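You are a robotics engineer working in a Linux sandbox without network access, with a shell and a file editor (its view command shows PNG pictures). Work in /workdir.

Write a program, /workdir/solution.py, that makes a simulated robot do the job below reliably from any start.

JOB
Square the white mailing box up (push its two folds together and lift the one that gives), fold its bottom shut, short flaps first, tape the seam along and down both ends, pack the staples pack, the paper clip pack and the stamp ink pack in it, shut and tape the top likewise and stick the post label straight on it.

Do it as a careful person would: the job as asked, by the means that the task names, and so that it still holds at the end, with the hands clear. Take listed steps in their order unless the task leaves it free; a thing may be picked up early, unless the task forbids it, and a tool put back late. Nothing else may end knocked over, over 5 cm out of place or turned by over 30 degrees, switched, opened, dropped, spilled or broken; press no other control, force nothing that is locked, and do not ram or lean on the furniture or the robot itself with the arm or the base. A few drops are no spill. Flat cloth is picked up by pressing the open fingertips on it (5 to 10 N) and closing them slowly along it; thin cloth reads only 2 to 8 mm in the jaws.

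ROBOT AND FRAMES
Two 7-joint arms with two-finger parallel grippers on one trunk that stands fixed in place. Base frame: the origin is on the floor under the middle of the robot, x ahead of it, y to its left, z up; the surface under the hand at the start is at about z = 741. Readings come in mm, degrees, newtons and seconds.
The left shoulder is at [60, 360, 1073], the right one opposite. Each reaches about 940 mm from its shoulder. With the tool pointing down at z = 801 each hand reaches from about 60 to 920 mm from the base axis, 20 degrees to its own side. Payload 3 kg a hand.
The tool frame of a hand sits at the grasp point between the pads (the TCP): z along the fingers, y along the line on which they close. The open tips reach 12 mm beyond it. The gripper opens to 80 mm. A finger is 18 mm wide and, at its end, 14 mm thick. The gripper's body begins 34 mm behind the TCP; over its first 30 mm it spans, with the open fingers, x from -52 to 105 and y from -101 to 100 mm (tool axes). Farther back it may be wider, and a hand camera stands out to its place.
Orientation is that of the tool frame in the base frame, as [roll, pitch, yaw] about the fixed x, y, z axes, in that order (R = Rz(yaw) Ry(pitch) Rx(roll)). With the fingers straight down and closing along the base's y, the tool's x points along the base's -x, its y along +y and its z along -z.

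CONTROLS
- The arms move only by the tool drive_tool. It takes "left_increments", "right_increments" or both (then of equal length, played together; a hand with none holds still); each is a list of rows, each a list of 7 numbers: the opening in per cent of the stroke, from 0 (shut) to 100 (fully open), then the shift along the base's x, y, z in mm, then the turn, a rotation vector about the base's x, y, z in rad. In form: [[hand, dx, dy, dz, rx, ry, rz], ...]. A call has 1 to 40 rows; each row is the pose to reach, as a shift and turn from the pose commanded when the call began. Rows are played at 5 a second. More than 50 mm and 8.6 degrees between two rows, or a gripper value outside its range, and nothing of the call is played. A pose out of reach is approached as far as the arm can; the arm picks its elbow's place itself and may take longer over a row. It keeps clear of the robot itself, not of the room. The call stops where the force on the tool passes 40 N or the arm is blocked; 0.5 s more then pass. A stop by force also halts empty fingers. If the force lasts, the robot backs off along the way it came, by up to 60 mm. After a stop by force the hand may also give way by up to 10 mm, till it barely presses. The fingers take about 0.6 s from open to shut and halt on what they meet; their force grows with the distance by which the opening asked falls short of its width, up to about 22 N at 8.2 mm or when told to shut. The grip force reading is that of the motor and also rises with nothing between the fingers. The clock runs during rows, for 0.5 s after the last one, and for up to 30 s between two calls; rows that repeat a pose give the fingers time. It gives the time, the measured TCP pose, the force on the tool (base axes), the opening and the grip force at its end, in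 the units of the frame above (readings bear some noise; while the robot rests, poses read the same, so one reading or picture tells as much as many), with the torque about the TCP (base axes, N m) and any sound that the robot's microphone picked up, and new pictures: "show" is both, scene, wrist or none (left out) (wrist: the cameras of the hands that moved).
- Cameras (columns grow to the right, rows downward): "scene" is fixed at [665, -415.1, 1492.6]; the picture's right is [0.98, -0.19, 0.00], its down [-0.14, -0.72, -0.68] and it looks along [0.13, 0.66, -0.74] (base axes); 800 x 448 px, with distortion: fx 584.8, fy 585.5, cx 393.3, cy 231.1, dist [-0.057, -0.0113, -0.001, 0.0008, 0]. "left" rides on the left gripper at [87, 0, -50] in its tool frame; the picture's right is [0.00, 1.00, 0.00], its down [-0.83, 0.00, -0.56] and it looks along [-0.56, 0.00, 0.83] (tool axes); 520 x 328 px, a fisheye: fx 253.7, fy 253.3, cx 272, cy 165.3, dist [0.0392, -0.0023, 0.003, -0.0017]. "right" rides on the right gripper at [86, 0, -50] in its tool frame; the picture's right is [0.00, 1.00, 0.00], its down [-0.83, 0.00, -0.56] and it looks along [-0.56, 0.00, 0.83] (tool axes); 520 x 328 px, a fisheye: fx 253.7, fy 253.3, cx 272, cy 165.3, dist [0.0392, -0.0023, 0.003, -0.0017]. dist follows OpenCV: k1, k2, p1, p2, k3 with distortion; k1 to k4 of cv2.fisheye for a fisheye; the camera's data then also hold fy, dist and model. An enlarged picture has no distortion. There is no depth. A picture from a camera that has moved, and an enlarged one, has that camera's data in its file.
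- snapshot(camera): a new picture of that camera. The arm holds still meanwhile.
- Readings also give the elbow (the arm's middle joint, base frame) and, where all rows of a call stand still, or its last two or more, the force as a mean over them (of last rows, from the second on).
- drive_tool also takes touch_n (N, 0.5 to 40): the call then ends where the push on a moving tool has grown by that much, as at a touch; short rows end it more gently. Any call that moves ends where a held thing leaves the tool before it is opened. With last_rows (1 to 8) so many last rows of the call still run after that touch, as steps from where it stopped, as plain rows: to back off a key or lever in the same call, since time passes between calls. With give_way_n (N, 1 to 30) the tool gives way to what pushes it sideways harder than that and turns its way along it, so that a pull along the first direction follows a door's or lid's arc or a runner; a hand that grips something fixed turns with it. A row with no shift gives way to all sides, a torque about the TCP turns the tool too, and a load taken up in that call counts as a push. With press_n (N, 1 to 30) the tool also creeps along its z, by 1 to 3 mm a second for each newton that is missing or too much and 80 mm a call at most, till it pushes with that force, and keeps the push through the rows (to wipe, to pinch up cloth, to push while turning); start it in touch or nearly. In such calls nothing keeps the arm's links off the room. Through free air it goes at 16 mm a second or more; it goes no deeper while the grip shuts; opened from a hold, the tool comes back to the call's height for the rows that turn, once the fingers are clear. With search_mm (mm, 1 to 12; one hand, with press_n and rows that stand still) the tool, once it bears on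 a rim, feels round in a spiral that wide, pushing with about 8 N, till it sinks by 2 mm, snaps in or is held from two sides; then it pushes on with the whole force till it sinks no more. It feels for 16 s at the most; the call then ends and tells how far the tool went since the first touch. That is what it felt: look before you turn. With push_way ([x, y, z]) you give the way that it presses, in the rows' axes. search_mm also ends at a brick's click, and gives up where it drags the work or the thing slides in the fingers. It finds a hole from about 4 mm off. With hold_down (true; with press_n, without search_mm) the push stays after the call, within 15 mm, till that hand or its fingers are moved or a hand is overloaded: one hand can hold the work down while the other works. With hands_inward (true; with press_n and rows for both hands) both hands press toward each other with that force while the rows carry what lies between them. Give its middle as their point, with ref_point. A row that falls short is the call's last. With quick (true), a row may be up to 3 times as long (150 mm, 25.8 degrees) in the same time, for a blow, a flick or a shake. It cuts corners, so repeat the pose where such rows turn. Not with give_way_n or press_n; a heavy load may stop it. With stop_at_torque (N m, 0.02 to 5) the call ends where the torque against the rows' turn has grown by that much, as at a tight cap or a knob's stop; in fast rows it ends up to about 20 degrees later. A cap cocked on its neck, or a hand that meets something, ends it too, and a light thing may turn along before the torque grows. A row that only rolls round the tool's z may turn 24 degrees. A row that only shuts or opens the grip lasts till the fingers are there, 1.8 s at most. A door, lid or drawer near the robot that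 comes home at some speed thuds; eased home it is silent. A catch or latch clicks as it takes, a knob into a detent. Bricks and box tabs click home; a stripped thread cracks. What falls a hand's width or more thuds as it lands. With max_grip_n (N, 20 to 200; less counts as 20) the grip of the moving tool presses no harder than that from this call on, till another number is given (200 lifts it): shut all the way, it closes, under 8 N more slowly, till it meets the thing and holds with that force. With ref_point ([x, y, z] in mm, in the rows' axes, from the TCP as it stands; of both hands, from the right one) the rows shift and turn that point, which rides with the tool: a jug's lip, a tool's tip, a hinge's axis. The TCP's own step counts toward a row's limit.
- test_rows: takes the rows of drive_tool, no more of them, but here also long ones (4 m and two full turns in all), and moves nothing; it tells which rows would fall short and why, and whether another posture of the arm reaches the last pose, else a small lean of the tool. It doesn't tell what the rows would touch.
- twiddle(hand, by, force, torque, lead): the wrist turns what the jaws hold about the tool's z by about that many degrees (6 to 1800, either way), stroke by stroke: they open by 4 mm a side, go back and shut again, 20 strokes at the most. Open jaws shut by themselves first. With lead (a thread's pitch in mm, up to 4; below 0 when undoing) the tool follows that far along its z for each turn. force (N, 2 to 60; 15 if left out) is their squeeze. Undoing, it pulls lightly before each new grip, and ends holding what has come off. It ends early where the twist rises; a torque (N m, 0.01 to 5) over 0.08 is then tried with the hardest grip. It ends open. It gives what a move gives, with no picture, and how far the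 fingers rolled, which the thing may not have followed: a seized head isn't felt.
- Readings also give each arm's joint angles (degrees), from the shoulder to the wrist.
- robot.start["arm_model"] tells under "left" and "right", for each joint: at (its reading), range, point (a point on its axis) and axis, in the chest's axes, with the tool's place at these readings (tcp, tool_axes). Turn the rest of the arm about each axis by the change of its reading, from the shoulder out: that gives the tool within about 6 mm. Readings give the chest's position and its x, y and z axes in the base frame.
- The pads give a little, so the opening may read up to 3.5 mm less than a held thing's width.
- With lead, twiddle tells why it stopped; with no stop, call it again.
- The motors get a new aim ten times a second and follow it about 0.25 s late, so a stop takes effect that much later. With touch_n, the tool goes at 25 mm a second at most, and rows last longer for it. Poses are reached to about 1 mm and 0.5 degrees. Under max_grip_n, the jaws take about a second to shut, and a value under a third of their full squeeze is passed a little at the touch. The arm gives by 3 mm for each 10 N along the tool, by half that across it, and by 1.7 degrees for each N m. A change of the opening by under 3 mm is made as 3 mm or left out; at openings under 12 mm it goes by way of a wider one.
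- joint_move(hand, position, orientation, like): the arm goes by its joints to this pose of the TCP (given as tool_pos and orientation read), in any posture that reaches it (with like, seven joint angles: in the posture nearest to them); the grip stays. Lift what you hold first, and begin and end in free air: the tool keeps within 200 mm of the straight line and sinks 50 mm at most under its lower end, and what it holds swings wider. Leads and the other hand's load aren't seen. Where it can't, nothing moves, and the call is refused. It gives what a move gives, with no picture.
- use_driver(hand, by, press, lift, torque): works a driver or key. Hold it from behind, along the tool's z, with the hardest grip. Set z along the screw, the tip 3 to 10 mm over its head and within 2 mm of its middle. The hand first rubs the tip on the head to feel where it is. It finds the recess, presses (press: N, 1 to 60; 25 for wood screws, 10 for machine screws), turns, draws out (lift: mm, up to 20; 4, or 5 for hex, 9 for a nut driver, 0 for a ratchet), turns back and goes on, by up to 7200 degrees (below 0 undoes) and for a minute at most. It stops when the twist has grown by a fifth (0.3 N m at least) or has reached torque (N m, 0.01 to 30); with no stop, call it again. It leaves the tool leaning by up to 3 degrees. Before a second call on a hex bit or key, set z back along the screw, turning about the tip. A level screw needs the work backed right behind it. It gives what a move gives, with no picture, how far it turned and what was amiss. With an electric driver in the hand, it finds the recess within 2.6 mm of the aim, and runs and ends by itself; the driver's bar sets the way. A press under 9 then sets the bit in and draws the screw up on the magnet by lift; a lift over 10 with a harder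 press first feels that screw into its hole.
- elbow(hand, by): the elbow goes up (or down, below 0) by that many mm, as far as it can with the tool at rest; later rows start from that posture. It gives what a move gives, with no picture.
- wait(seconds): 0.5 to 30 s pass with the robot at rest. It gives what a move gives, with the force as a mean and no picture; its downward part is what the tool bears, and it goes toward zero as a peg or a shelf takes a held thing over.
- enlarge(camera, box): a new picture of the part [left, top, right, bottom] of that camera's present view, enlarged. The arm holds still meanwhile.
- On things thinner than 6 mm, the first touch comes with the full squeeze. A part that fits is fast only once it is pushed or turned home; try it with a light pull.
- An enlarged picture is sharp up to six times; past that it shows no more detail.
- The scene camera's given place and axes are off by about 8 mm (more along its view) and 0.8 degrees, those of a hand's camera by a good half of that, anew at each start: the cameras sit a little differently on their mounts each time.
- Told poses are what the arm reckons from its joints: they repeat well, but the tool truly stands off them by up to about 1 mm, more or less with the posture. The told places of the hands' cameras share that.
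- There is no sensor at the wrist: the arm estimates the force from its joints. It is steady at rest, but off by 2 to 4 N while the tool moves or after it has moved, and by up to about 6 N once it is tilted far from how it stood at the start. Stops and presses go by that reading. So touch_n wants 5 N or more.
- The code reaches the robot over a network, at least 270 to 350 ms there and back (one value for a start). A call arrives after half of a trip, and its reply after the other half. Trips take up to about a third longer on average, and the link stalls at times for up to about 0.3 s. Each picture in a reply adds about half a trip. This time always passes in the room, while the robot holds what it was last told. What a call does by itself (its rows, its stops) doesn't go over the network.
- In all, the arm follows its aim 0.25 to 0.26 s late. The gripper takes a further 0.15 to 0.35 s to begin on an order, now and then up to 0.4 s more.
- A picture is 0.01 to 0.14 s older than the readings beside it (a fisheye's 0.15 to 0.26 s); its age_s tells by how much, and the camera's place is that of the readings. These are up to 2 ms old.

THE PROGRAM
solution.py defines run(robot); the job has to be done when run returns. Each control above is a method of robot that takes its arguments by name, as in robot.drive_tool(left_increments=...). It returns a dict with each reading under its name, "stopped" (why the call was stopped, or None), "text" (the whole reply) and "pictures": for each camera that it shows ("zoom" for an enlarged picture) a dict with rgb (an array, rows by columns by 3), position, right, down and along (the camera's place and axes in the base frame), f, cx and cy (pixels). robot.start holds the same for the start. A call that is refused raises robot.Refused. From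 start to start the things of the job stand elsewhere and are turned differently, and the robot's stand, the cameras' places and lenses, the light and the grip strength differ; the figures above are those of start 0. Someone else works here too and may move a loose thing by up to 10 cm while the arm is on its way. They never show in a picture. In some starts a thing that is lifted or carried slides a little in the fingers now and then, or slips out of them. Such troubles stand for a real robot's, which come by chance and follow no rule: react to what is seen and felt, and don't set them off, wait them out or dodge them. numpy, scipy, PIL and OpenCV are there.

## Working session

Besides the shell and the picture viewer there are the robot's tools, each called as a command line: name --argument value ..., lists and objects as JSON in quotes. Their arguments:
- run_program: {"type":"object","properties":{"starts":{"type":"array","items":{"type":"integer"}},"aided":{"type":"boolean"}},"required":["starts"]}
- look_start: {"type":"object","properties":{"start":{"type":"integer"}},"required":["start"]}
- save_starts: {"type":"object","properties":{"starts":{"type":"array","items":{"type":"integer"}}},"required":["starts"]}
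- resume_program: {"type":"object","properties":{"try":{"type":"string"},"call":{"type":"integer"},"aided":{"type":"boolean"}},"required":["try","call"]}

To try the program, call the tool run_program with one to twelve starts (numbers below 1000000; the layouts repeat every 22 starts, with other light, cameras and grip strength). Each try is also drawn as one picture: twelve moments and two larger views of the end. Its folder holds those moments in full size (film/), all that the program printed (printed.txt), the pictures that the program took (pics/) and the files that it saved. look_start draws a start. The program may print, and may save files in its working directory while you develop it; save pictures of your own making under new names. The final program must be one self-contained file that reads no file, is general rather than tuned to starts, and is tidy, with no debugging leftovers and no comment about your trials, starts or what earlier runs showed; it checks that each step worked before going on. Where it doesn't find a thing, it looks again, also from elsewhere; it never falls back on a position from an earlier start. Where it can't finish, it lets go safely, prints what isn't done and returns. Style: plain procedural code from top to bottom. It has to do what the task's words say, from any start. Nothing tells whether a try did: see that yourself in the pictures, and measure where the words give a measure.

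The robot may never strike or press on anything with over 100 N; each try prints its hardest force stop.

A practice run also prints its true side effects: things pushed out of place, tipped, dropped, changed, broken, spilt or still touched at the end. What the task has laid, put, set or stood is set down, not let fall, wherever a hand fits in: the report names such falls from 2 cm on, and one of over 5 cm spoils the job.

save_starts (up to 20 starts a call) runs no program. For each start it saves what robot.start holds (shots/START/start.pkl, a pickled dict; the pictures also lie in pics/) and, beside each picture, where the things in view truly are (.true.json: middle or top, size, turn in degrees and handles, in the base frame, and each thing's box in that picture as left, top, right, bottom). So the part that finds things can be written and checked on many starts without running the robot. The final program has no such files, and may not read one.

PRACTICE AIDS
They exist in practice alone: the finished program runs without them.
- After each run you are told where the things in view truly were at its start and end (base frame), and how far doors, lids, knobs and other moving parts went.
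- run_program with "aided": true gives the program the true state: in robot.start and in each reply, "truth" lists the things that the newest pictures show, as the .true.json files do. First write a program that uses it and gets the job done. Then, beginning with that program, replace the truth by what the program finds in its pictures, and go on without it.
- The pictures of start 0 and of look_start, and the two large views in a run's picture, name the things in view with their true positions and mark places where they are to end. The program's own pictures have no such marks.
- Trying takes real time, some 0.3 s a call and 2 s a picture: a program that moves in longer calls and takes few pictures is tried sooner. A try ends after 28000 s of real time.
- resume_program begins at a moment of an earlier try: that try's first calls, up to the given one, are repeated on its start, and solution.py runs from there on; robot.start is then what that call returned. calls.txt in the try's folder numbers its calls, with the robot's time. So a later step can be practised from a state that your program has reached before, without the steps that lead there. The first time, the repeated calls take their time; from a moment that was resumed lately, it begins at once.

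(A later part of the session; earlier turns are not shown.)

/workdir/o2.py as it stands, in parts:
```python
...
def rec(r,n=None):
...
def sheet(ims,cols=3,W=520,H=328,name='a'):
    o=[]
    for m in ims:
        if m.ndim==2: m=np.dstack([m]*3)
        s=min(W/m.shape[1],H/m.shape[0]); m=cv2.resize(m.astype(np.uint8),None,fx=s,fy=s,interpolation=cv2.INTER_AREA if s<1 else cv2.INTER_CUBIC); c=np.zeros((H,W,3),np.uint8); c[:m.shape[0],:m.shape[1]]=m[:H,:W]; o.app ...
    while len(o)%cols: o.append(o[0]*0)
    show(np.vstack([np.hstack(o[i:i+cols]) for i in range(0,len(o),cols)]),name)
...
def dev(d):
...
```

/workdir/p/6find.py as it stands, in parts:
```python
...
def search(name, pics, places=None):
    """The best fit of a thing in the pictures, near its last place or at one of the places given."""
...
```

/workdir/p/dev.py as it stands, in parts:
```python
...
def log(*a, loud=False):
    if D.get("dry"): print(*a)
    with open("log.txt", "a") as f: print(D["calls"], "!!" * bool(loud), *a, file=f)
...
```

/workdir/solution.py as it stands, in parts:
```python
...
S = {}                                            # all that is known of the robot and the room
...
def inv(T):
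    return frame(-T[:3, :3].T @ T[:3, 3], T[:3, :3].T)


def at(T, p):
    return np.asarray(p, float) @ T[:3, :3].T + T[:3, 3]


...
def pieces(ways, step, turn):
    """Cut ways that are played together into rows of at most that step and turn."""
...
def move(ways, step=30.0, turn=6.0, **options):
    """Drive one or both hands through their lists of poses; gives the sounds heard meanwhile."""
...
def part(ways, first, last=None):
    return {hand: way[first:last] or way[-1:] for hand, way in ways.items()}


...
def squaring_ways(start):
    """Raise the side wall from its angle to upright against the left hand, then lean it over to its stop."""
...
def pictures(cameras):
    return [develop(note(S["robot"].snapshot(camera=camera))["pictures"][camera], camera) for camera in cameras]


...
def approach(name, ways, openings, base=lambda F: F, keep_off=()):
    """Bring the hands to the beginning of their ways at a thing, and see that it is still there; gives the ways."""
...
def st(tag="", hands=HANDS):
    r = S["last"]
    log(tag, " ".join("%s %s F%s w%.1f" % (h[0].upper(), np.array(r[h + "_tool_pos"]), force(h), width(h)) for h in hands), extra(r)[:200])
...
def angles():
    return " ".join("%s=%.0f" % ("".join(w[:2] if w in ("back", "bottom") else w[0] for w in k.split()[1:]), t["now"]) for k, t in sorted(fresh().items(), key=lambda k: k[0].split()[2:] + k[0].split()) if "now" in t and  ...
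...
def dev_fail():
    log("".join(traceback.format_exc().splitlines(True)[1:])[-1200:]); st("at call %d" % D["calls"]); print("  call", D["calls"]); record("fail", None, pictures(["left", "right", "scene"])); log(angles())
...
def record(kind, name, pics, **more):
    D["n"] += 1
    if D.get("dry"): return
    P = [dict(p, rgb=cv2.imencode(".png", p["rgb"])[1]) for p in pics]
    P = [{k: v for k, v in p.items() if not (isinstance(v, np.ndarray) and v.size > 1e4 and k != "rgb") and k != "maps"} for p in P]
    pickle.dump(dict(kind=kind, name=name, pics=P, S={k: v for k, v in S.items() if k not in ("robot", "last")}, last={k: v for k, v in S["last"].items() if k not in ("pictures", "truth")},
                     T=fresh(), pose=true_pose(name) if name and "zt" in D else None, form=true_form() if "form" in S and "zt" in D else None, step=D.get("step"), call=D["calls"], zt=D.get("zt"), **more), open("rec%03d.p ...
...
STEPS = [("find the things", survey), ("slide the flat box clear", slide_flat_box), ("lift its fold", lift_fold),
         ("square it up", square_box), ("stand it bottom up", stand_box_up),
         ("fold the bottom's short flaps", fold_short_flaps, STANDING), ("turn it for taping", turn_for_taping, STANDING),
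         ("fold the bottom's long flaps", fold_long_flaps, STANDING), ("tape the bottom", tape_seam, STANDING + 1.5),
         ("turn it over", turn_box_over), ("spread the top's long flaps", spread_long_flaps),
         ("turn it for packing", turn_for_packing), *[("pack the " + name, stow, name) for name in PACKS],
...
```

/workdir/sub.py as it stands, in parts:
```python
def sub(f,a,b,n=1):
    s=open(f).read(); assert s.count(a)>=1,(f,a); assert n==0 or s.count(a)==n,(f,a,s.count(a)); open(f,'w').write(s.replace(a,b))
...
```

```bash
cd /workdir && awk '/== 12/,/== 15/' runs/080_start101/log.txt | grep -v "^    \|^  File\|^$" | cut -c1-230
```

```text
430  == 12 pack the staples pack call 430 clock 860 real 852 cpu 92
430  travel left [23.6 35.5 -9.6 82.6  6.3 62.4 -2.1] room 35
433    locate staples pack rec 46 0.69 moved [ 0.8 -1.5 -1.5] err [-0.3 -0.6  0.5  0.8]
433  hold 21 [75. 45. 35.] [  -9.  -31.  -66.  -95. -135.   12.    8.   16.   14.   11.    8.    6.   12.    8.]
434  travel left [ 8.7 64.7  7.1 50.4 15.1 64.6 87. ] room 17
437    check staples pack rec 47 0.56 moved [ 0.1  0.3 -0.1] err [-0.2 -0.4  0.5  0.7]
439  staples pack L [822.4 111.2 786.1] F[ 0.4 -0.4  0.7] w44.5 
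440    held staples pack rec 48 0.67 [-0.6 -0.9  2.1]
441  travel left [  10.6   67.1   65.2   52.8  -57.    85.8 -160. ] room 18
441  route left free 43 ends 43
443  route left free 42 ends 50
444  route left free 29 ends 50
452    check box rec 49 0.67 moved [ 0.  -0.2  0.1] err [ 0.3 -0.1  0.8  0.1] [ 89. -63.   1. -62.  -0.] [ 0. -1.  1.  1. -0.]
453    held staples pack rec 50 0.66 [ 1.2 -2.2  1.6]
455  down L [ 665.  -132.3  786.7] F[1.5 0.2 3.6] w44.5 
459  staples pack share 0.095
459  == 13 pack the paper clip pack call 459 clock 912 real 908 cpu 96
460  travel left [21.4 47.6 -8.6 65.2  7.1 61.7 -1.9] room 34
460  route left free 40 ends 72
466    locate paper clip pack rec 52 0.61 moved [-1.  -1.1  1. ] err [-2.4 -0.4  0.5  0.2]
466  hold 21 [48. 65. 30.] [ -990. -1093. -1166. -1222. -1314.  -779. -1252.    15.    14.    11.     8.     6.   -77.  -154.]
466  travel left [  10.6   60.9    6.9   66.3   -7.3   27.3 -180.4] room 9
470    check paper clip pack rec 53 0.77 moved [ 3.1 -0.3  0.1] err [ 0.7 -0.8  0.5  0.3]
472  paper clip pack L [902.  124.  780.9] F[-0.4 -0.3  0.3] w64.9 
473    held paper clip pack rec 54 0.70 [ 0.3 -2.6  0.4]
474  travel left [  12.9   57.1   46.9   61.8  -42.9   65.2 -161.3] room 12
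474  route left free 37 ends 37
480    check box rec 55 0.74 moved [-0.2  2.1 -0.3] err [ 0.5 -0.   0.8 -0.3] [ 89. -65.   0. -63.  -0.] [ 0. -1.  0.  0. -0.]
481    held paper clip pack rec 56 0.73 [ 1.3 -3.5  0.5]
483  down L [ 683.6 -146.6  787.8] F[-1.7  3.   5.3] w64.9 
487  paper clip pack share 0.061
487  == 14 pack the stamp ink pack call 487 clock 963 real 958 cpu 100
487  travel left [21.3 49.1  2.  58.8 -1.6 72.1  2.2] room 32
487  route left free 42 ends 71
492    locate stamp ink pack rec 58 0.67 moved [0.4 1.5 0.5] err [-1.   0.7  0.5 -0.5]
492  hold 9 [70. 36. 36.] [  -36.   -31.    -8.     4.     3.  -142.  -244. -1155.  -747.  -826.  -893.  -950.  -492.  -215.]
493 !! travel left [  -4.6   65.8   37.7   71.7  -73.2   27.  -131.5] room 5
497    check stamp ink pack rec 59 0.59 moved [ 1.6 -1.   0.6] err [ 0.6 -0.4  0.5  0. ]
499  stamp ink pack L [868.2  31.8 787.3] F[0.  2.  0.5] w35.4 
500    held stamp ink pack rec 60 0.71 [ 12.  -15.7  13.8]
501  travel left [   3.1   53.2   53.9   76.8  -49.8   57.5 -154.8] room 17
501  route left free 8 ends 8
507    check box rec 61 0.69 moved [-0.7  0.7  0. ] err [ 0.2 -0.   0.8  0. ] [ 89. -65.   0. -63.  -0.] [ 0. -1.  0.  0. -0.]
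508    held stamp ink pack rec 62 0.55 [ 1.2 -2.   0.3]
510  down L [ 655.2 -125.8  821.7] F[-0.9 -1.   0.8] w35.4 stopped in row 32 (left hand): the force on the tool changed by as much as was asked; the commanded pose now lies on the row's line, as far along as the tool got
510    File "solution.py", line 2032, in carry_out
<run_path>.Trouble: the stamp ink pack met something on its way down
510  at call 510 L [ 655.2 -125.8  821.7] F[-0.9 -1.   0.8] w35.4 R [ 396.3 -431.4 1066.7] F[ 1.1  0.9 -0.1] w79.9 stopped in row 32 (left hand): the force on the tool changed by as much as was asked; the commanded pose now lies o
513  babof=90 fbof=90 lbof=90 rbof=90 batf=-64 ftf=-63 baw=91 lw=89 rw=89
514  travel right [ 13.2  -8.5  -0.9 127.8   2.8  57.5 -40.4] room 46
517    locate box rec 64 0.69 moved [-0.8  1.6  0. ] err [0.1 0.9 0.8 0. ] [ 89. -61.  -4. -63.   0.] [-0.  3. -4. -0.  0.]
517  travel left [  11.4   56.8   49.2   63.3  -41.2   74.6 -161.3] room 23
521    check box rec 65 0.67 moved [ 0.2 -0.6  0. ] err [0.3 0.3 0.8 0. ] [ 89. -65.   1. -62.  -0.] [ 0. -1.  0.  1. -0.]
522    held stamp ink pack rec 66 0.61 [ 13.  -17.3  13.8]
524  down L [ 655.5 -126.2  821.1] F[0.  0.6 1.3] w35.4 stopped in row 33 (left hand): the force on the tool changed by as much as was asked; the commanded pose now lies on the row's line, as far along as the tool got
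524    File "solution.py", line 2032, in carry_out
<run_path>.Trouble: the stamp ink pack met something on its way down
524  at call 524 L [ 655.5 -126.2  821.1] F[0.  0.6 1.3] w35.4 R [ 556.5 -245.5 1079.2] F[-0.3  1.3  1. ] w79.9 stopped in row 33 (left hand): the force on the tool changed by as much as was asked; the commanded pose now lies on t
527  babof=90 fbof=90 lbof=90 rbof=90 batf=-64 ftf=-63 baw=91 lw=89 rw=89
528  travel right [ 12.1  -8.7   0.2 128.1   3.   57.5 -40.5] room 46
530    locate box rec 68 0.68 moved [-0.2 -0.1 -0.1] err [-0.1  0.8  0.8 -0.1] [ 89. -63.  -6. -64.   0.] [-0.  1. -6. -1.  0.]
530  travel left [  10.4   58.8   52.7   62.   -44.7   76.2 -160.5] room 23
534    check box rec 69 0.69 moved [ 0.3 -0.5  0.1] err [0.2 0.3 0.8 0. ] [ 89. -65.   0. -61.  -0.] [ 0. -1.  0.  1. -0.]
535    held stamp ink pack rec 70 0.67 [ 12.4 -16.9  13.5]
537  down L [ 656.1 -127.2  821.1] F[0.2 1.6 1.7] w35.4 stopped in row 33 (left hand): the force on the tool changed by as much as was asked; the commanded pose now lies on the row's line, as far along as the tool got
537    File "solution.py", line 2032, in carry_out
<run_path>.Trouble: the stamp ink pack met something on its way down
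537  at call 537 L [ 656.1 -127.2  821.1] F[0.2 1.6 1.7] w35.4 R [ 554.8 -245.5 1079.5] F[0.3 0.6 0.9] w79.9 stopped in row 33 (left hand): the force on the tool changed by as much as was asked; the commanded pose now lies on the 
540  babof=90 fbof=90 lbof=90 rbof=90 batf=-64 ftf=-63 baw=91 lw=89 rw=89
541  travel right [ 12.1  -8.7   0.2 128.1   3.   57.5 -40.5] room 46
543    locate box rec 72 0.67 moved [ 0.1 -0.1 -0. ] err [ 0.1  0.7  0.8 -0.1] [ 89. -64.  81. -64.   0.] [-0. -0. 81. -1.  0.]
543  travel left [  11.1   59.2   52.5   60.7  -44.5   77.1 -161. ] room 24
547    check box rec 73 0.68 moved [ 0.3 -0.5  0.1] err [0.3 0.2 0.8 0. ] [ 89. -66.   0. -61.   0.] [ 0. -2.  0.  1.  0.]
548    held stamp ink pack rec 74 0.76 [ 11.8 -17.6  13.9]
550  down L [ 657.7 -127.1  820.8] F[-1.   1.1  1.2] w35.4 stopped in row 33 (left hand): the force on the tool changed by as much as was asked; the commanded pose now lies on the row's line, as far along as the tool got
550    File "solution.py", line 2032, in carry_out
<run_path>.Trouble: the stamp ink pack met something on its way down
550  at call 550 L [ 657.7 -127.1  820.8] F[-1.   1.1  1.2] w35.4 R [ 554.9 -245.5 1079.5] F[ 1.5  0.5 -0.6] w79.9 stopped in row 33 (left hand): the force on the tool changed by as much as was asked; the commanded pose now lies o
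553  babof=90 fbof=90 lbof=90 rbof=90 batf=-64 ftf=-63 baw=91 lw=89 rw=89
554  travel right [ 12.   -9.    0.1 128.9   3.   57.1 -40.5] room 45
556    locate box rec 76 0.65 moved [ 0.1 -0.   0. ] err [ 0.2  0.7  0.8 -0.1] [ 89. -64.  83. -63.  -0.] [-0. -0. 83. -0. -0.]
556  travel left [  13.3   57.1   47.2   60.7  -39.7   75.5 -162.5] room 24
560    check box rec 77 0.68 moved [-0.  -0.3  0.1] err [0.2 0.4 0.8 0. ] [ 89. -65.   0. -61.  -0.] [ 0. -1.  0.  2. -0.]
561    held stamp ink pack rec 78 0.55 [ 13.2 -19.2  13.2]
563  down L [ 659.8 -129.2  820.6] F[-0.7  1.   1.6] w35.4 stopped in row 33 (left hand): the force on the tool changed by as much as was asked; the commanded pose now lies on the row's line, as far along as the tool got
567  stamp ink pack share 0.114
567  == 15 fold the top's short flaps call 567 clock 1095 real 1138 cpu 117
```

```bash
cd /workdir && grep -n "def held" -A12 p/dev.py; grep -n "def seen_hold" -A28 p/6find.py; python3 - <<'E'
exec(open('o2.py').read())
ims=[]
for n in (59,60,61,62,63,66,78,79,80):
    d=rec('80_101',n); ps=dev(d); p=[q for q in ps if q['name']=='left'][0]
    print(n,d['kind'],d['name'])
    ims.append(p['rgb'][::-1,::-1].copy())
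sheet(ims,3)
E
```

```text
72:def held(hand, pics, x, match):
73-    log("  held", S["held"][hand][0], "rec", D["n"] + 1, "%.2f" % match, x); record("held", None, pics, x=x)
74-def surveyed(pics):
75-    log("surveyed z err", S["at"]["table"][2, 3] - D.get("zt", np.nan)); record("calib", "box", pics, all=dict(D["T"]))
76-def true_pose(name):
77-    T = fresh(); zt = D["zt"]
78-    if name == "box":
79-        if "box" not in T and S["form"]["stance"] == "lying" and "box back wall" in T:
80-            b = T["box back wall"]; ax = -np.array(b["axis"]); F = frame([*b["centre"][:2], zt], rot(Z, heading(ax)))
81-            return F @ frame(150 * cos(180 - b["now"]) * Y)
82-        if "box" not in T: return None
83-        b = T["box"]; c = np.array(b["centre"]); stance = S["form"]["stance"]
84-        if stance == "lying": return frame([*c[:2], zt], rot(Z, b["yaw"] + 90))
162:def seen_hold(hand, camera):
163-    """The hand's hold on its load as a camera shows it: the load may have slid and turned between the pads."""
164-    name, hold = S["held"][hand]
165-
166-    def slid(x):
167-        return hold @ frame((x[0], 0, x[1]), rot(Y, x[2]))
168-
169-    def model(x):
170-        return [(measured(hand) @ inv(slid(x)) @ T, half) for (T, half), colour in looks(name)], S["mount"]
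171-
172-    pics = pictures([camera])
173-    x, match = fit(model, [0, 0, 0], [4, 3, 5], pics, [], spacing=2.5)
174-    for guess in product((-6, 6), (-18, -6, 6), (-8, 0, 8)) if match < 0.62 else ():
175-        other, other_match = fit(model, guess, [4, 3, 5], pics, [], spacing=2.5)
176-        if other_match > match + 0.03:
177-            x, match = other, other_match
178-    held(hand, pics, x, match)  # DEV
179-    return slid(x) if match > 0.8 * ENOUGH else hold
180-
181-
182-def guess_white(pic):
183-    """The tones of white card in a camera, judged from the table's wood."""
184-    tones = pic["tones"][::2, ::2].reshape(-1, 3)
185-    tones = tones[tones[:, 0] > np.percentile(tones[:, 0], 98) - 0.7]
186-    wood = tones[tones[:, 2] > np.percentile(tones[:, 2], 85)]
187-    return np.median(wood, 0) - (-0.3, 0.055, 0.185)
188-
189-
190-def find_table(pics, height):
59 check stamp ink pack
60 held None
61 check box
62 held None
63 fail None
66 held None
78 held None
79 stowed stamp ink pack
80 check box
```

View /workdir/v/a.png

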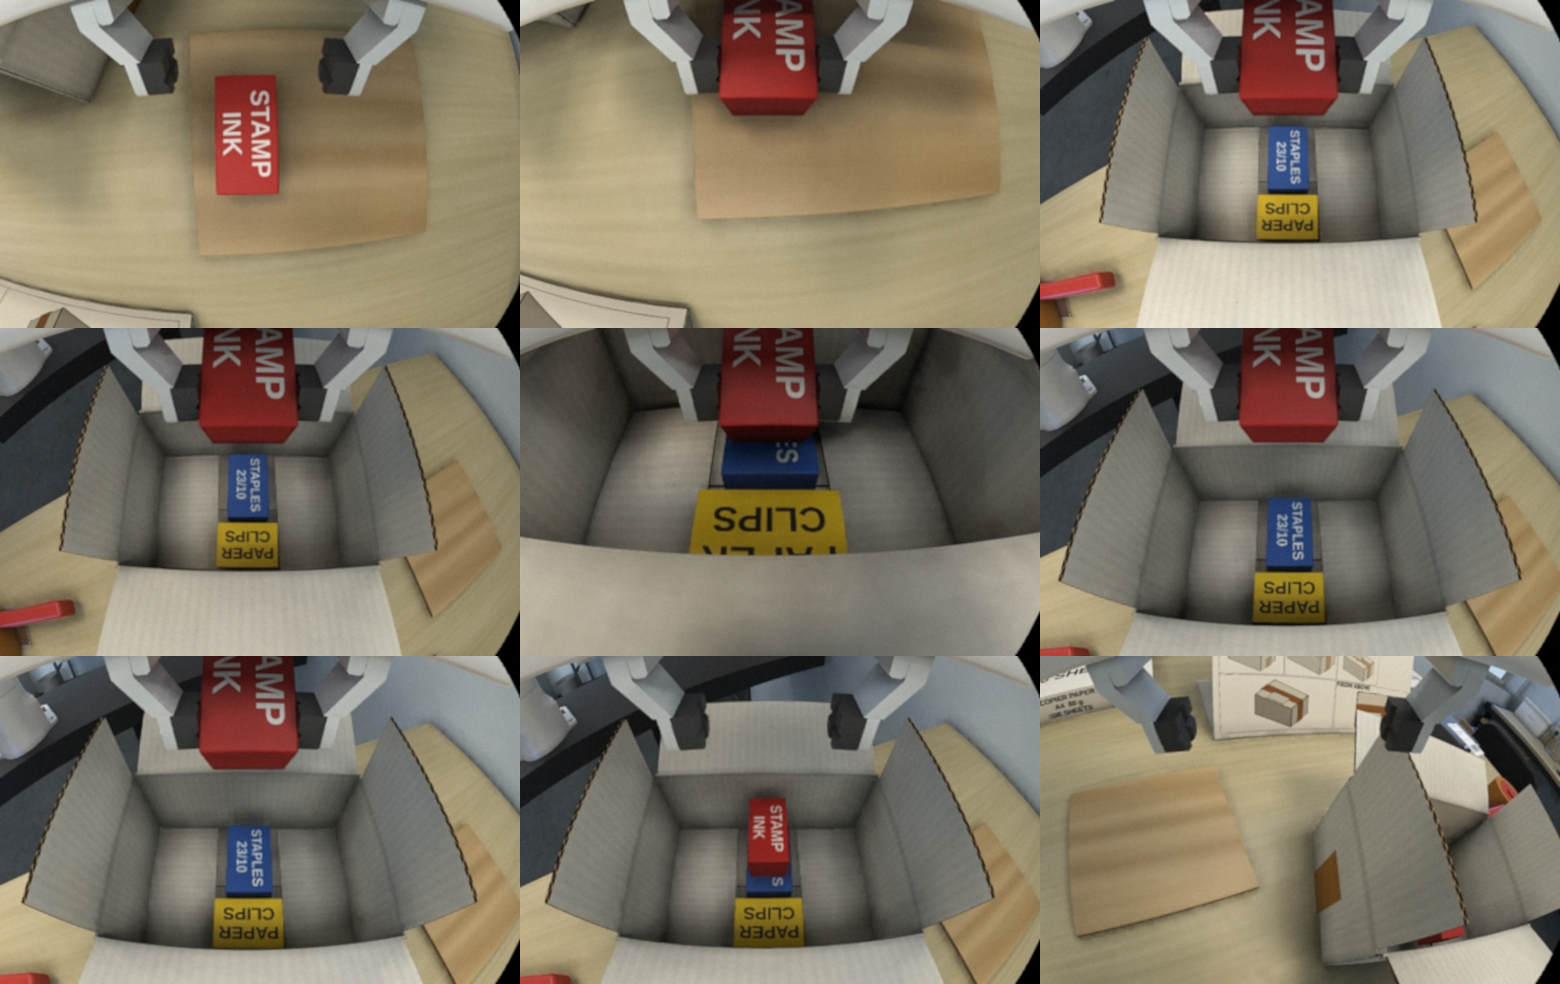

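```bash
cd /workdir && python3 - <<'E'
import glob,re,numpy as np
for f in sorted(glob.glob('runs/07[3-9]*/log.txt')+glob.glob('runs/08*/log.txt')):
    L=[l for l in open(f) if ' held ' in l and 'pack rec' in l]
    out=[]
    for l in L:
        m=re.search(r'held (\w+ \w+).*rec (\d+) ([\d.]+) \[(.*)\]',l); x=np.array(m[4].split(),float)
        out.append((m[1][:7],int(m[2]),float(m[3]),x))
    s=[]
    for a,b in zip(out,out[1:]):
        if a[0]==b[0] and b[1]-a[1]<=4 and (abs(a[3]-b[3]).max()>2 or abs(a[3]).max()>5): s.append("%s rec%d %.2f %s -> %.2f %s"%(a[0],a[1],a[2],a[3],b[2],b[3]))
    if s: print(f[5:-8],len(out),' | '.join(s))
E
```

```text
073_start28 6 staples rec43 0.53 [ 1.   1.9 -5.7] -> 0.64 [ 1.2 -2.   1.4]
073_start35 4 paper c rec49 0.59 [-2.2 -0.7  0.8] -> 0.60 [ 0.3 -3.9  0.9]
073_start39 6 staples rec44 0.63 [ 1.6 -1.6 -0.2] -> 0.65 [-0.5 -1.3  2.4]
074_start26 6 staples rec49 0.66 [ 2.4 -3.1 -0.6] -> 0.77 [  5.4  -3.3 -12.7]
074_start43 6 staples rec49 0.61 [-2.   1.6  0.5] -> 0.57 [-2.4  1.5  2.7]
074_start57 6 staples rec56 0.72 [-2.   0.2  2.4] -> 0.67 [-0.7 -0.9 -0.8] | paper c rec62 0.55 [ 2.9 -3.   3.2] -> 0.68 [ 2.2 -2.6  0.2]
075_start27 8 staples rec43 0.61 [ -6.6 -18.3  26.6] -> 0.62 [ 1.3 -1.5  0.7]
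075_start36 6 stamp i rec55 0.64 [ 7.6 -6.7 -1.2] -> 0.64 [ 7.4 -6.5 -1.1]
075_start45 6 stamp i rec55 0.64 [ 6.9 -6.2 -1. ] -> 0.58 [ 0.9 -1.7  0.7]
075_start50 6 staples rec54 0.60 [ 1.2 -1.1 -0.8] -> 0.62 [-0.  -1.3  1.3] | stamp i rec66 0.68 [ 0.1  4.9 19.2] -> 0.63 [-0.4  6.  19.1]
075_start55 6 stamp i rec55 0.67 [ 2.5 -2.6  0.1] -> 0.70 [ 12.8 -14.8   9.9]
075_start57 6 staples rec43 0.61 [-3.7  1.6  2.7] -> 0.67 [-13.8 -19.7  22.9] | paper c rec49 0.77 [ 3.1 -5.1  7.4] -> 0.63 [-3.8  6.3  7.5] | stamp i rec55 0.63 [-2.1  1.2  1.1] -> 0.62 [ 11.5 -10.5  -1.5]
075_start59 6 staples rec43 0.65 [ -6.9 -19.   26.3] -> 0.65 [ 0.7 -1.1  1.1]
080_start101 10 stamp i rec60 0.71 [ 12.  -15.7  13.8] -> 0.55 [ 1.2 -2.   0.3] | stamp i rec62 0.55 [ 1.2 -2.   0.3] -> 0.61 [ 13.  -17.3  13.8] | stamp i rec66 0.61 [ 13.  -17.3  13.8] -> 0.67 [ 12.4 -16.9  13.5] | stamp i rec70 0.67 [ 12.4 -16.9  13.5] -> 0.76 [ 11.8 -17.6  13.9] | stamp i rec74 0.76 [ 11.8 -17.6  13.9] -> 0.55 [ 13.2 -19.2  13.2]
080_start106 6 staples rec44 0.58 [ -5.7 -18.2  24. ] -> 0.65 [ 1.3 -1.7  0.7] | stamp i rec56 0.74 [ 12.2 -15.6  12.5] -> 0.66 [ 11.8 -15.7  12.4]
080_start73 6 stamp i rec56 0.78 [ 5.3 -2.2 -0.1] -> 0.72 [ 5.  -2.5 -0.5]
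080_start79 6 paper c rec50 0.73 [ 2.3 -3.4  0.7] -> 0.68 [-0.2 -0.1  1.1] | stamp i rec56 0.67 [ 7.6 -6.1 -0.4] -> 0.62 [ 2.3 -2.   0.3]
080_start85 6 staples rec44 0.55 [-0.8  0.9  0.3] -> 0.69 [ 1.6 -1.2 -0.2]
```

```bash
cd /workdir
python3 - <<'E'
from sub import *
sub('p/6find.py','(-8, 0, 8)) if match < 0.62 else ():','(-8, 0, 8)) if name == "tape gun" and match < 0.62 else ():')
E
awk '/== 2 /,/== 5 /' runs/080_start101/log.txt | grep -v "^    \|^  File\|^$" | cut -c1-250; grep -h "force on the tool\b.*pass\|force stop\|passed 40" runs/07[3-9]*/printed.txt runs/08*/printed.txt | cut -c1-160 | sort | uniq -c; echo; cat runs/07[3-9]*/printed.txt runs/08*/printed.txt | grep "^Could not" | sed 's/row [0-9]*/row N/' | cut -c1-140 | sort | uniq -c | sort -rn
```

```text
70  == 2 lift its fold call 70 clock 127 real 144 cpu 22
70  travel right [ -9.3  -4.7 -10.4 139.6  -1.2  45.   -1.3] room 34
73    locate tape gun rec 15 0.69 moved [3.2 2.9 3.8] err [-0.7  1.2  0.8  0.6]
74  travel left [ 39.3  36.2 -10.5 103.2   9.4  41.4 -65.1] room 35
77  travel right [ 33.1  30.  -33.8 120.4  27.4  37.2  69.3] room 34
82    check box rec 16 0.78 moved [ 1.2  0.3 -0. ] err [0.2 0.6 0.8 0.2] [ 2.  0. -0. -0.  0.] [ 0.  0. -0. -0.  0.]
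85  felt [np.float64(0.1999999999999318), np.float64(-0.20000000000004547)]
89  travel left [ 33.9  16.6  -0.1  99.5   3.1  61.  -43.7] room 46
92  travel right [ 50.8 -16.8 -39.6 136.  -10.2  54.2 -29.9] room 38
96    locate box rec 17 0.69 moved [-0.1  0.9  0.1] err [-1.1  1.1  0.8  0.3] [24.  0. -0. -0.  0.] [0. 0. 0. 0. 0.]
96  == 3 square it up call 96 clock 182 real 196 cpu 25
97  travel left [ 62.1  44.2 -35.9 101.1  34.6  46.2 -79.6] room 33
100  travel right [ -2.1  21.9   0.4 119.6  29.5  43.6 -25.4] room 54
105    check box rec 18 0.69 moved [ 1.4 -0.  -0.1] err [0.3 1.1 0.8 0.2] [24.  0. -0. -0.  0.] [ 0.  0. -0.  0.  0.]
107 !!   ! 107 drive_tool stopped in row 34 (right hand): the force on the tool passed its limit at 40 N (the readings are from after the stop); the commanded pose is now the measured on
107    File "solution.py", line 2032, in carry_out
<run_path>.Trouble: stopped in row 34 (right hand): the force on the tool passed its limit at 40 N (the readings are from after the stop); the commanded pose is now the measured one
107  at call 107 L [628.3  35.4 762.6] F[0.1 0.5 1.3] w50.0 R [ 635.5 -213.4  906. ] F[ 1.3 -3.6  0.9] w40.8 stopped in row 34 (right hand): the force on the tool passed its limit at 40 N (the readings are from after the stop); the commanded pose is 
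110  baw=100 lw=80 rw=80
112  travel right [ 10.2 -12.7  -0.7 136.5   2.9  53.1 -39.9] room 38
115  travel left [ 33.9  16.8  -0.1  99.6   3.1  60.6 -43.8] room 46
120    locate box rec 20 0.69 moved [ 1.5 76.4 -0.1] err [-1.4  1.5  0.8  0.2] [29.  0. -0. -0.  0.] [-0.  0.  0. -0. -0.]
120  travel left [  1.9  -9.7  29.2 121.6   6.7  63.3 -21.2] room 34
122  travel right [ 23.2 -23.9  -1.4 136.8   0.4  63.2 -13. ] room 37
126    locate box rec 21 0.72 moved [-1.1 -0.6 -0.1] err [-2.5  0.9  0.8  0.2] [31.  0. -0. -0.  0.] [ 1. -0. -0.  0.  0.]
127  travel left [ 45.8  34.7 -22.6 110.9  20.7  38.3 -78.4] room 15
131  travel right [  1.6  20.3   5.3 120.4  28.2  41.  -16.3] room 54
136    check box rec 22 0.74 moved [ 2.6  0.9 -0. ] err [0.1 1.7 0.8 0.2] [30.  0. -0. -0.  0.] [-0.  0. -0. -0.  0.]
138  square L [626.8 123.3 763.3] F[0.4 3.  0.8] w50.0 R [ 633.  -112.2  907.3] F[-1.3 -4.9 15.5] w42.2 
140  over L [622.2 296.2 971.1] F[-0.3 -0.4 -0.5] w50.0 R [630.3  -0.8 871.1] F[-3.3 -8.6 17.5] w39.1 
143  travel right [ 28.   -4.9  -5.6 121.2   2.3  60.5 -39.3] room 53
146  travel left [-40.8  -4.6  64.1 117.7   7.6  61.4 -43.6] room 34
151    locate box rec 23 0.63 moved [ 0.6 -3.1 -0.8] err [-1.8  0.8  0.8  0.4] [89.  0. -0. -0. -0.] [ 0.  0. -0. -0. -0.]
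151  == 4 stand it bottom up call 151 clock 282 real 282 cpu 31
151  place [ 120.  -535.5    0. ] -11.0 room 25 clear 26
152  travel right [ -9.5  35.5   8.5 117.2  89.7  72.7 -17.9] room 40
152  route right free 46 ends 51
157 !! travel left [  1.8  34.7   1.  118.   97.1  73.8 -18.5] room 3
163    check box rec 24 0.63 moved [ 1.2 -1.  -0.3] err [-0.6 -0.2  0.8  0. ] [90.  0. -0. -0.  0.] [1. 0. 0. 0. 0.]
169  travel left [ 20.5   9.9  11.8  95.9   0.6  71.3 -40.9] room 35
169  route left free 33 ends 33
175  travel right [ 16.5 -13.9  -3.3 123.9   1.8  66.9 -38.6] room 50
175  route right free 52 ends 52
181    locate box rec 25 0.67 moved [ 0.5 -2.8 -0.2] err [ 0.1 -0.4  0.8 -0. ] [90.  1.  0.  0. -0.] [-0.  1. -0.  0.  0.]
181  == 5 fold the bottom's short flaps call 181 clock 339 real 336 cpu 39
      1 Could not lift its fold: stopped in row 3 (right hand): the force on the tool passed its limit at 48 N (the readings are from after the stop); the commanded pos
      1 Could not lift its fold: stopped in row 3 (right hand): the force on the tool passed its limit at 52 N (the readings are from after the stop); the commanded pos
      2 Could not square it up: stopped in row 34 (right hand): the force on the tool passed its limit at 40 N (the readings are from after the stop); the commanded pos
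      1 Could not stick the label on: stopped in row 1 (right hand): the force on the tool passed its limit at 40 N (the readings are from after the stop); the commande

      8 Could not pack the stamp ink pack: no clear way for the left arm.
      7 Could not press the label down: the label is not seen on the box.
      7 Could not pack the stamp ink pack: the left arm cannot reach its work.
      7 Could not lift its fold: a finger came down on the box.
      5 Could not tape the bottom: the tape gun has slipped out of the jaws.
      5 Could not square it up: the right arm cannot reach its work.
      5 Could not pack the stamp ink pack: the stamp ink pack was not found as it should be.
      5 Could not fold the top's short flaps: the left arm cannot reach its work.
      4 Could not tape the bottom: the right arm cannot reach its work.
      4 Could not tape the bottom: the gun's roller is caught.
      4 Could not pack the stamp ink pack: the stamp ink pack met something on its way down.
      3 Could not turn it back for taping: a hand fell short of its way.
      2 Could not tape the top: the tape does not lie all along the seam.
      2 Could not square it up: stopped in row N (right hand): the force on the tool passed its limit at 40 N (the readings are from after the stop)
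      2 Could not put the tape gun back: the tape gun has slipped out of the jaws.
      2 Could not pack the staples pack: the staples pack has slipped out of the jaws.
      2 Could not pack the stamp ink pack: the stamp ink pack has slipped out of the jaws.
      1 Could not tape the top: the tape gun has slipped out of the jaws.
      1 Could not tape the bottom: the tape gun has slid in the jaws.
      1 Could not stick the label on: stopped in row N (right hand): the force on the tool passed its limit at 40 N (the readings are from after the
      1 Could not press the label down: the label's print is not seen on the box.
      1 Could not pack the paper clip pack: the paper clip pack has slipped out of the jaws.
      1 Could not lift its fold: stopped in row N (right hand): the force on the tool passed its limit at 52 N (the readings are from after the stop
      1 Could not lift its fold: stopped in row N (right hand): the force on the tool passed its limit at 48 N (the readings are from after the stop
```

```bash
cd /workdir && for d in runs/07[3-9]* runs/08*; do grep -h " square L\| over L" $d/log.txt 2>/dev/null | sed 's/.*\(square\|over\) L.*R \[[^]]*\]/\1/' | tr '\n' ' ' | sed "s|^|${d#runs/} |"; echo; done | grep -v '^$' | cut -c1-130; sed -n '/== 3 /,/== 4 /p' runs/073_start37/log.txt | grep "check box\|at call" | cut -c1-200
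```

```text
073_start22 square F[-0.4 -6.1 12.3] w42.1  over F[-2.1 -7.7 16.2] w39.1  
073_start23 square F[-4.9 -7.  19.8] w42.8  over F[-3.9 -7.6 21.9] w39.3  
073_start25 square F[-1.2 -5.1 16. ] w42.5  over F[ 1.6 -7.4 15.6] w38.9  
073_start28 square F[-0.9 -6.4 13.1] w42.6  over F[-1.4 -6.6 16.1] w39.1  
073_start29 square F[-3.1 -4.4 17.2] w43.3  over F[-3.3 -9.2 18.4] w39.2  
073_start31 square F[-2.9 -6.7 13.4] w41.7  over F[-0.3 -6.8 19.2] w39.5  
073_start33 square F[-1.5 -4.7 21.2] w43.0  over F[-4.7 -8.5 23.7] w38.5  
073_start34 square F[-0.6 -4.9 13.3] w42.7  over F[-0.2 -4.9 15.6] w38.9  
073_start35 square F[-2.2 -2.2 19. ] w43.0  over F[-5.1 -7.5 21.3] w38.9  
073_start37 square F[-4.1 -5.8 14.4] w42.6  over F[ -3.6 -10.2  17.9] w38.8  
073_start38 square F[-2.  -6.1 12.3] w42.9  over F[-2.6 -5.8 14.4] w38.6  
073_start39 square F[-1.2 -3.2 18.9] w43.0  over F[-0.1 -6.9 20.6] w39.1  
074_start24 square F[-0.1 -6.1 13.9] w42.2  over F[-0.8 -6.7 16.5] w38.7  
074_start26 square F[-1.5 -7.2  8.6] w42.4  over F[-1.8 -7.2 11.4] w39.0  
074_start27 square F[-2.4 -5.1 15.8] w41.9  over F[-0.7 -7.2 18.1] w39.4  
074_start30 square F[ 1.6 -5.6 12. ] w42.6  over F[ 0.1 -6.9 15.3] w38.7  
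074_start40 square F[ 0.2 -5.2  9.7] w41.4  over F[-1.2 -3.7 13.2] w39.6  
074_start41 square F[-2.5 -4.  15. ] w42.0  over F[-3.8 -8.  19.4] w39.1  
074_start42 square F[-3.3 -6.  15.8] w42.1  over F[-2.7 -8.  18. ] w38.6  
074_start43 square F[ 0.2 -6.  13.1] w41.9  over F[-3.  -8.1 15.9] w39.1  
074_start44 square F[-0.1 -3.4 13.5] w41.5  over F[-1.  -5.3 15.1] w39.4  
074_start57 square F[-2.6 -4.8 14.3] w43.0  over F[-2.5 -6.8 17. ] w38.6  
074_start59 square F[-2.7 -5.2 17.3] w43.8  over F[-1.4 -7.6 18.6] w38.6  
075_start27 square F[-1.4 -2.  17. ] w41.9  over F[-0.6 -5.6 16.8] w39.4  
075_start32 square F[-3.5 -5.7 14.3] w42.1  over F[-2.2 -7.6 14.3] w39.0  
075_start36 square F[-2.6 -3.6 13.5] w42.3  over F[-0.4 -5.3 14.9] w39.2  
075_start45 square F[-4.7 -6.1 20.8] w43.8  over F[-6.2 -8.5 24.7] w38.9  
075_start47 square F[-0.6 -5.9 14.2] w41.9  over F[-1.5 -9.5 15.6] w39.1  
075_start50 square F[-2.1 -5.3 15.6] w42.7  over F[-3.5 -6.9 17.7] w38.8  
075_start51 square F[-3.5 -6.  16. ] w41.9  over F[-3.6 -7.3 16.9] w39.3  
075_start55 square F[-3.  -6.1 20.2] w44.4  over F[-5.1 -5.8 22.2] w38.6  
075_start57 square F[-3.6 -1.4 16.4] w43.2  over F[-2.7 -5.4 16.2] w39.6  
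075_start59 square F[-1.7 -5.6 16.4] w44.1  over F[-2.8 -7.6 19.8] w39.7  
075_start60 square F[-1.4 -3.7 12.9] w43.4  over F[-1.5 -6.1 16.1] w38.3  
075_start61 square F[-2.3 -6.8 15.2] w43.1  over F[-3.7 -6.7 18.6] w38.8  
080_start101 square F[-1.3 -4.9 15.5] w42.2  over F[-3.3 -8.6 17.5] w39.1  
080_start105 square F[-2.1 -3.1 15.9] w42.2  over F[-1.1 -6.6 16.7] w39.2  
080_start106 square F[-2.2 -6.4 11.5] w42.2  over F[-2.5 -7.4 14.3] w39.0  
080_start107 square F[-2.7 -5.7 14.5] w43.8  over F[-3.3 -4.7 16.5] w38.9  
080_start63 square F[-4.3 -3.2 19.1] w43.8  over F[-5.6 -8.3 25. ] w38.4  
080_start73 square F[-1.  -4.3 15.9] w43.1  over F[-0.3 -7.3 18.8] w39.5  
080_start79 square F[-3.1 -6.3 15.4] w41.9  over F[-3.  -9.4 18.9] w39.0  
080_start85 square F[-3.6 -2.7 19. ] w43.7  over F[-4.7 -7.8 20.7] w39.1  
104    check box rec 17 0.73 moved [1.5 0.9 0.1] err [0.3 0.5 0.3 0.1] [24.  0.  0. -0.  0.] [0. 0. 0. 0. 0.]
106  at call 106 L [647.2  36.3 746.3] F[-0.4 -0.7  2.2] w50.0 R [ 617.8 -212.2  891.4] F[-0.6 -1.2 -1.3] w40.7 stopped in row 34 (right hand): the force on the tool passed its limit at 40 N (the read
127    check box rec 20 0.70 moved [1.2 1.6 0.4] err [ 0.8  1.9  0.3 -0. ] [29.  0.  0. -0.  0.] [-1.  0.  0. -0.  0.]
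```

```bash
cd /workdir && cat b.py; sed -n 1,70p p/dev.py | cut -c1-220; ls exp | tail -5
```

```text
# usage: b.py [final|see] [last=N] [run_start step]
import sys,glob,re,pickle,base64,zlib,py_compile,os
open('/workdir/solution.py','w').write('def run(robot): print("BUILD FAILED")\n'); a=sys.argv[1:]; mode=a.pop(0); last=99
if a and a[0].startswith('last='): last=int(a.pop(0)[5:])
s="".join(open(f).read() for f in sorted(glob.glob('/workdir/p/[0-9]*.py')))
if mode=='final': s="".join(l for l in s.splitlines(True) if not l.rstrip().endswith('# DEV'))
else:
    res=None
    if a:
        k=a[0].split('_'); d=glob.glob('/workdir/runs/%03d_start%s'%(int(k[0]),k[1] if k[1:] else '*'))[0]; raw=open(d+'/state%s.pkl'%a[1],'rb').read(); res=base64.b64encode(zlib.compress(raw))
        print("resume",os.path.basename(d),"call",pickle.loads(raw)[1]["calls"])
    dev=open('/workdir/p/dev.py').read()+"RESUME=%r\nLAST=%d\n"%(res,last)
    k=s.index("STEPS = ["); s=s[:k]+dev+"\n\n"+s[k:]
open('/workdir/solution.py','w').write(s); py_compile.compile('/workdir/solution.py',doraise=True)


# ---- DEV ----
import pickle, base64, zlib, traceback, time
np.set_printoptions(precision=1, suppress=True, linewidth=200)
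D = {"calls": 0, "T": {}, "n": 0, "t0": time.time()}
def log(*a, loud=False):
    if D.get("dry"): print(*a)
    with open("log.txt", "a") as f: print(D["calls"], "!!" * bool(loud), *a, file=f)
def force(hand):
    return np.array(S["last"][hand + "_wrist_force"], float)
def extra(reply):
    return " | ".join(l for l in reply["text"].split("\n") if not l.startswith(("clock", "left_", "right_", "chest")) and "joints allow" not in l and "so far" not in l)
def st(tag="", hands=HANDS):
    r = S["last"]
    log(tag, " ".join("%s %s F%s w%.1f" % (h[0].upper(), np.array(r[h + "_tool_pos"]), force(h), width(h)) for h in hands), extra(r)[:200])
def gs(B):
    G = inv(B) @ measured("right") @ inv(S["held"]["right"][1]); C = inv(B) @ S["aim"]["right"] @ inv(S["held"]["right"][1])
    log(" gun cmd", C[:3, 3], "is", G[:3, 3], "F", force("right") @ B[:3, :3], "FL", force("left") @ B[:3, :3], "w", width("right"), "M %.2f" % (np.array(S["last"]["right_ft_torque"]) @ B[:3, 1]), "t %.2f" % np.degrees(r
def truth():
    return D["T"]
def take_truth(r):
    for t in r.get("truth") or []:
        D["T"][t["name"].replace("white mailing ", "")] = dict(t, call=D["calls"])
        if t["name"] == "staples pack": D.setdefault("zt", t["foot_top_z"][0] - 8)
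def fresh():
    return {k: t for k, t in D["T"].items() if t["call"] >= D.get("moved", 0)}
def angles():
    return " ".join("%s=%.0f" % ("".join(w[:2] if w in ("back", "bottom") else w[0] for w in k.split()[1:]), t["now"]) for k, t in sorted(fresh().items(), key=lambda k: k[0].split()[2:] + k[0].split()) if "now" in t and 
class Logged:
    def __init__(s, robot): s.robot = robot
    def __getattr__(s, k):
        f = getattr(s.robot, k)
        if k in ("start", "Refused"): return f
        def call(**a):
            D["calls"] += 1
            if k not in ("snapshot", "enlarge"): D["moved"] = D["calls"]
            r = f(**a); take_truth(r)
            x = extra(r)
            if k in ("drive_tool", "joint_move") and (r["stopped"] and "touch_n" not in a or "heard" in x and x.replace("rip", "").replace("snap", "").replace("heard:", "").strip(" ,|")): log("  !", D["calls"], k, x[:160
            return r
        return call
_begin = begin
def begin(robot):
    _begin(Logged(robot)); take_truth(robot.start)
    if RESUME:
        s, d = pickle.loads(zlib.decompress(base64.b64decode(RESUME))); S.update(s); D.update(d, t0=time.time())
def dev_skip(i, words):
    if i < D.get("step", 0) or i > LAST: return True
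    D["step"] = i
    log("==", i, words, "call", D["calls"], "clock %.0f real %.0f cpu %.0f" % (S["last"]["clock"], time.time() - D["t0"], time.process_time()))
    pickle.dump(({k: v for k, v in S.items() if k not in ("robot", "last")}, D), open("state%d.pkl" % i, "wb"))
def dev_fail():
    log("".join(traceback.format_exc().splitlines(True)[1:])[-1200:]); st("at call %d" % D["calls"]); print("  call", D["calls"]); record("fail", None, pictures(["left", "right", "scene"])); log(angles())
def dev_end():
    print("end: step", D["step"], "calls", D["calls"], "clock %.0f real %.0f" % (S["last"]["clock"], time.time() - D["t0"]))
    if LAST < 99: D["step"] += 1; pickle.dump(({k: v for k, v in S.items() if k not in ("robot", "last")}, D), open("state%d.pkl" % D["step"], "wb"))
    return LAST < 99
def off(A, B):
    e = inv(A) @ B; return np.r_[e[:3, 3], (heading(e[:3, 0]) + 90) % 180 - 90]
def seen(name, pics, match, F, form, kind):
    G = true_pose(name) if "zt" in D else None
    fl = lambda f: np.r_[f["shear"], f["upper"]]
    e = off(G, F) if G is not None else None
    log(" ", kind, name, "rec", D["n"] + 1, "%.2f" % match, "moved", off(S["at"][name], F)[[0, 1, 3]] if name in S["at"] else None, "err", e,
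        *((fl(form).round(), (fl(form) - fl(true_form())).round() if "zt" in D else "") if name == "box" else ()),
        loud=D["step"] > 0 and (match < .45 or kind != "check" and e is not None and np.abs(e[[0, 1, 3]]).max() > 4))
    record(kind, name, pics if D["step"] else [], fit=(match, F, form))
def fallen(name, pics, match, F):
    t = fresh().get({"tape gun": "red tape gun"}.get(name, name), {})
g3.py
g4.py
h1.py
kin_old.py
truegun.py
```

```bash
cd /workdir && python3 b.py see last=3 80_101 3 && cat >> solution.py <<'E'

def square_box():
    ways = approach("box", squaring_ways(S["form"]["shear"]), {"left": 50, "right": 40})
    move(part(ways, 1, 2), step=20)
    L,R=pieces([[S["aim"]["left"]]+ways["left"][2:-2],[S["aim"]["right"]]+ways["right"][2:-10]],6,6)
    F=S["at"]["box"]
    for i in range(0,len(L),2):
        move({"left":L[i:i+2],"right":R[i:i+2]},step=7)
        if i>=26: record("sq",None,pictures(["left","right","scene"]))
        st("row %d %s %s"%(i+2, at(inv(F),R[min(i+1,len(R)-1)][:3,3]), angles()))
STEPS[3]=("square",square_box)
def carry_out(w,s,*a):
    try: s(*a)
    except Trouble: dev_fail()
    return True
E
```

```text
resume 080_start101 call 96
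```

resume_program --try "080_start101" --call 96 --aided true

```text
start 101: the program ran to its end; ended at 228 s after 47 calls; force stops 0; side effects: ct box right is still touched; ct box back is still touched; ct box left is still touched; picture: runs/081_start101/film.png
truly, at the start (base frame, mm): white mailing box middle [724.0, -136.0, 749.0], turned -86.0 degrees; staples pack middle [827.0, 139.0, 772.0], turned -98.0 degrees; white mailing box inside top [679.0, -139.0, 825.0], turned -86.0 degrees; paper clip pack middle [915.0, 119.0, 769.0], turned -108.0 degrees; stamp ink pack middle [850.0, 36.0, 772.0], turned -14.0 degrees; post label middle [765.0, -531.0, 822.0], turned -98.0 degrees; white mailing box back bottom flap middle [646.0, -291.0, 757.0], turned to 0.2 degrees (shut 90.0, open 0.0); white mailing box front bottom flap middle [635.0, -142.0, 749.0], turned to 0.0 degrees (shut 90.0, open 0.0); white mailing box left bottom flap middle [636.0, -107.0, 755.0], turned to 0.0 degrees (shut 90.0, open 0.0); white mailing box back wall middle [734.0, -285.0, 757.0], turned to 178.0 degrees (shut 90.0, open 0.0); red tape gun middle [604.0, -532.0, 775.0], turned -111.0 degrees; white mailing box left wall middle [721.0, -101.0, 755.0], turned to 2.0 degrees (shut 90.0, open 0.0); white mailing box back top flap middle [823.0, -279.0, 757.0], turned to 0.0 degrees (shut 90.0, open 0.0); white mailing box front top flap middle [812.0, -129.0, 749.0], turned to 0.0 degrees (shut 90.0, open 0.0); white mailing box left top flap middle [806.0, -95.0, 755.0], turned to 0.0 degrees (shut 90.0, open 0.0); label feeder middle [797.0, -535.0, 784.0], turned -98.0 degrees
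truly, at the end (base frame, mm): white mailing box middle [633.0, -91.0, 748.0], turned -89.0 degrees; staples pack middle [827.0, 139.0, 772.0], turned -99.0 degrees; paper clip pack middle [914.0, 119.0, 769.0], turned -109.0 degrees; stamp ink pack middle [850.0, 36.0, 772.0], turned -15.0 degrees; post label middle [765.0, -531.0, 822.0], turned -98.0 degrees; white mailing box left wall middle [630.0, 21.0, 825.0], turned to 90.4 degrees (shut 90.0, open 0.0); white mailing box right wall middle [636.0, -202.0, 825.0], turned to 90.4 degrees (shut 90.0, open 0.0); white mailing box back wall middle [633.0, -90.0, 902.0], turned to 89.6 degrees (shut 90.0, open 0.0); white mailing box left bottom flap middle [545.0, 19.0, 825.0], turned to 0.3 degrees (shut 90.0, open 0.0); white mailing box left top flap middle [715.0, 23.0, 825.0], turned to 0.0 degrees (shut 90.0, open 0.0); white mailing box right bottom flap middle [551.0, -205.0, 825.0], turned to -0.1 degrees (shut 90.0, open 0.0); white mailing box right top flap middle [721.0, -200.0, 825.0], turned to -0.0 degrees (shut 90.0, open 0.0); white mailing box back bottom flap middle [544.0, -92.0, 902.0], turned to 0.5 degrees (shut 90.0, open 0.0); white mailing box back top flap middle [722.0, -88.0, 902.0], turned to 0.0 degrees (shut 90.0, open 0.0); white mailing box front bottom flap middle [544.0, -93.0, 748.0], turned to 0.0 degrees (shut 90.0, open 0.0); white mailing box front top flap middle [722.0, -89.0, 748.0], turned to 0.1 degrees (shut 90.0, open 0.0)
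truly, parts that move: white mailing box back bottom flap turns from 90 (shut) to 0 (open) degrees: 0.2 at the start, 0.2 to 0.5 on the way, 0.5 at the end; white mailing box front bottom flap turns from 90 (shut) to 0 (open) degrees: 0 at the start, 0 to 0 on the way, 0 at the end; white mailing box left bottom flap turns from 90 (shut) to 0 (open) degrees: 0 at the start, 0 to 0.4 on the way, 0.3 at the end; white mailing box back wall turns from 90 (shut) to 0 (open) degrees: 178 at the start, 89.6 to 178 on the way, 89.6 at the end; white mailing box left wall turns from 90 (shut) to 0 (open) degrees: 2 at the start, 2 to 90.4 on the way, 90.4 at the end; white mailing box back top flap turns from 90 (shut) to 0 (open) degrees: 0 at the start, 0 to 0 on the way, 0 at the end; white mailing box front top flap turns from 90 (shut) to 0 (open) degrees: 0 at the start, 0 to 0.1 on the way, 0.1 at the end; white mailing box left top flap turns from 90 (shut) to 0 (open) degrees: 0 at the start, 0 to 0 on the way, 0 at the end
end: step 3 calls 143 clock 226 real 55
```

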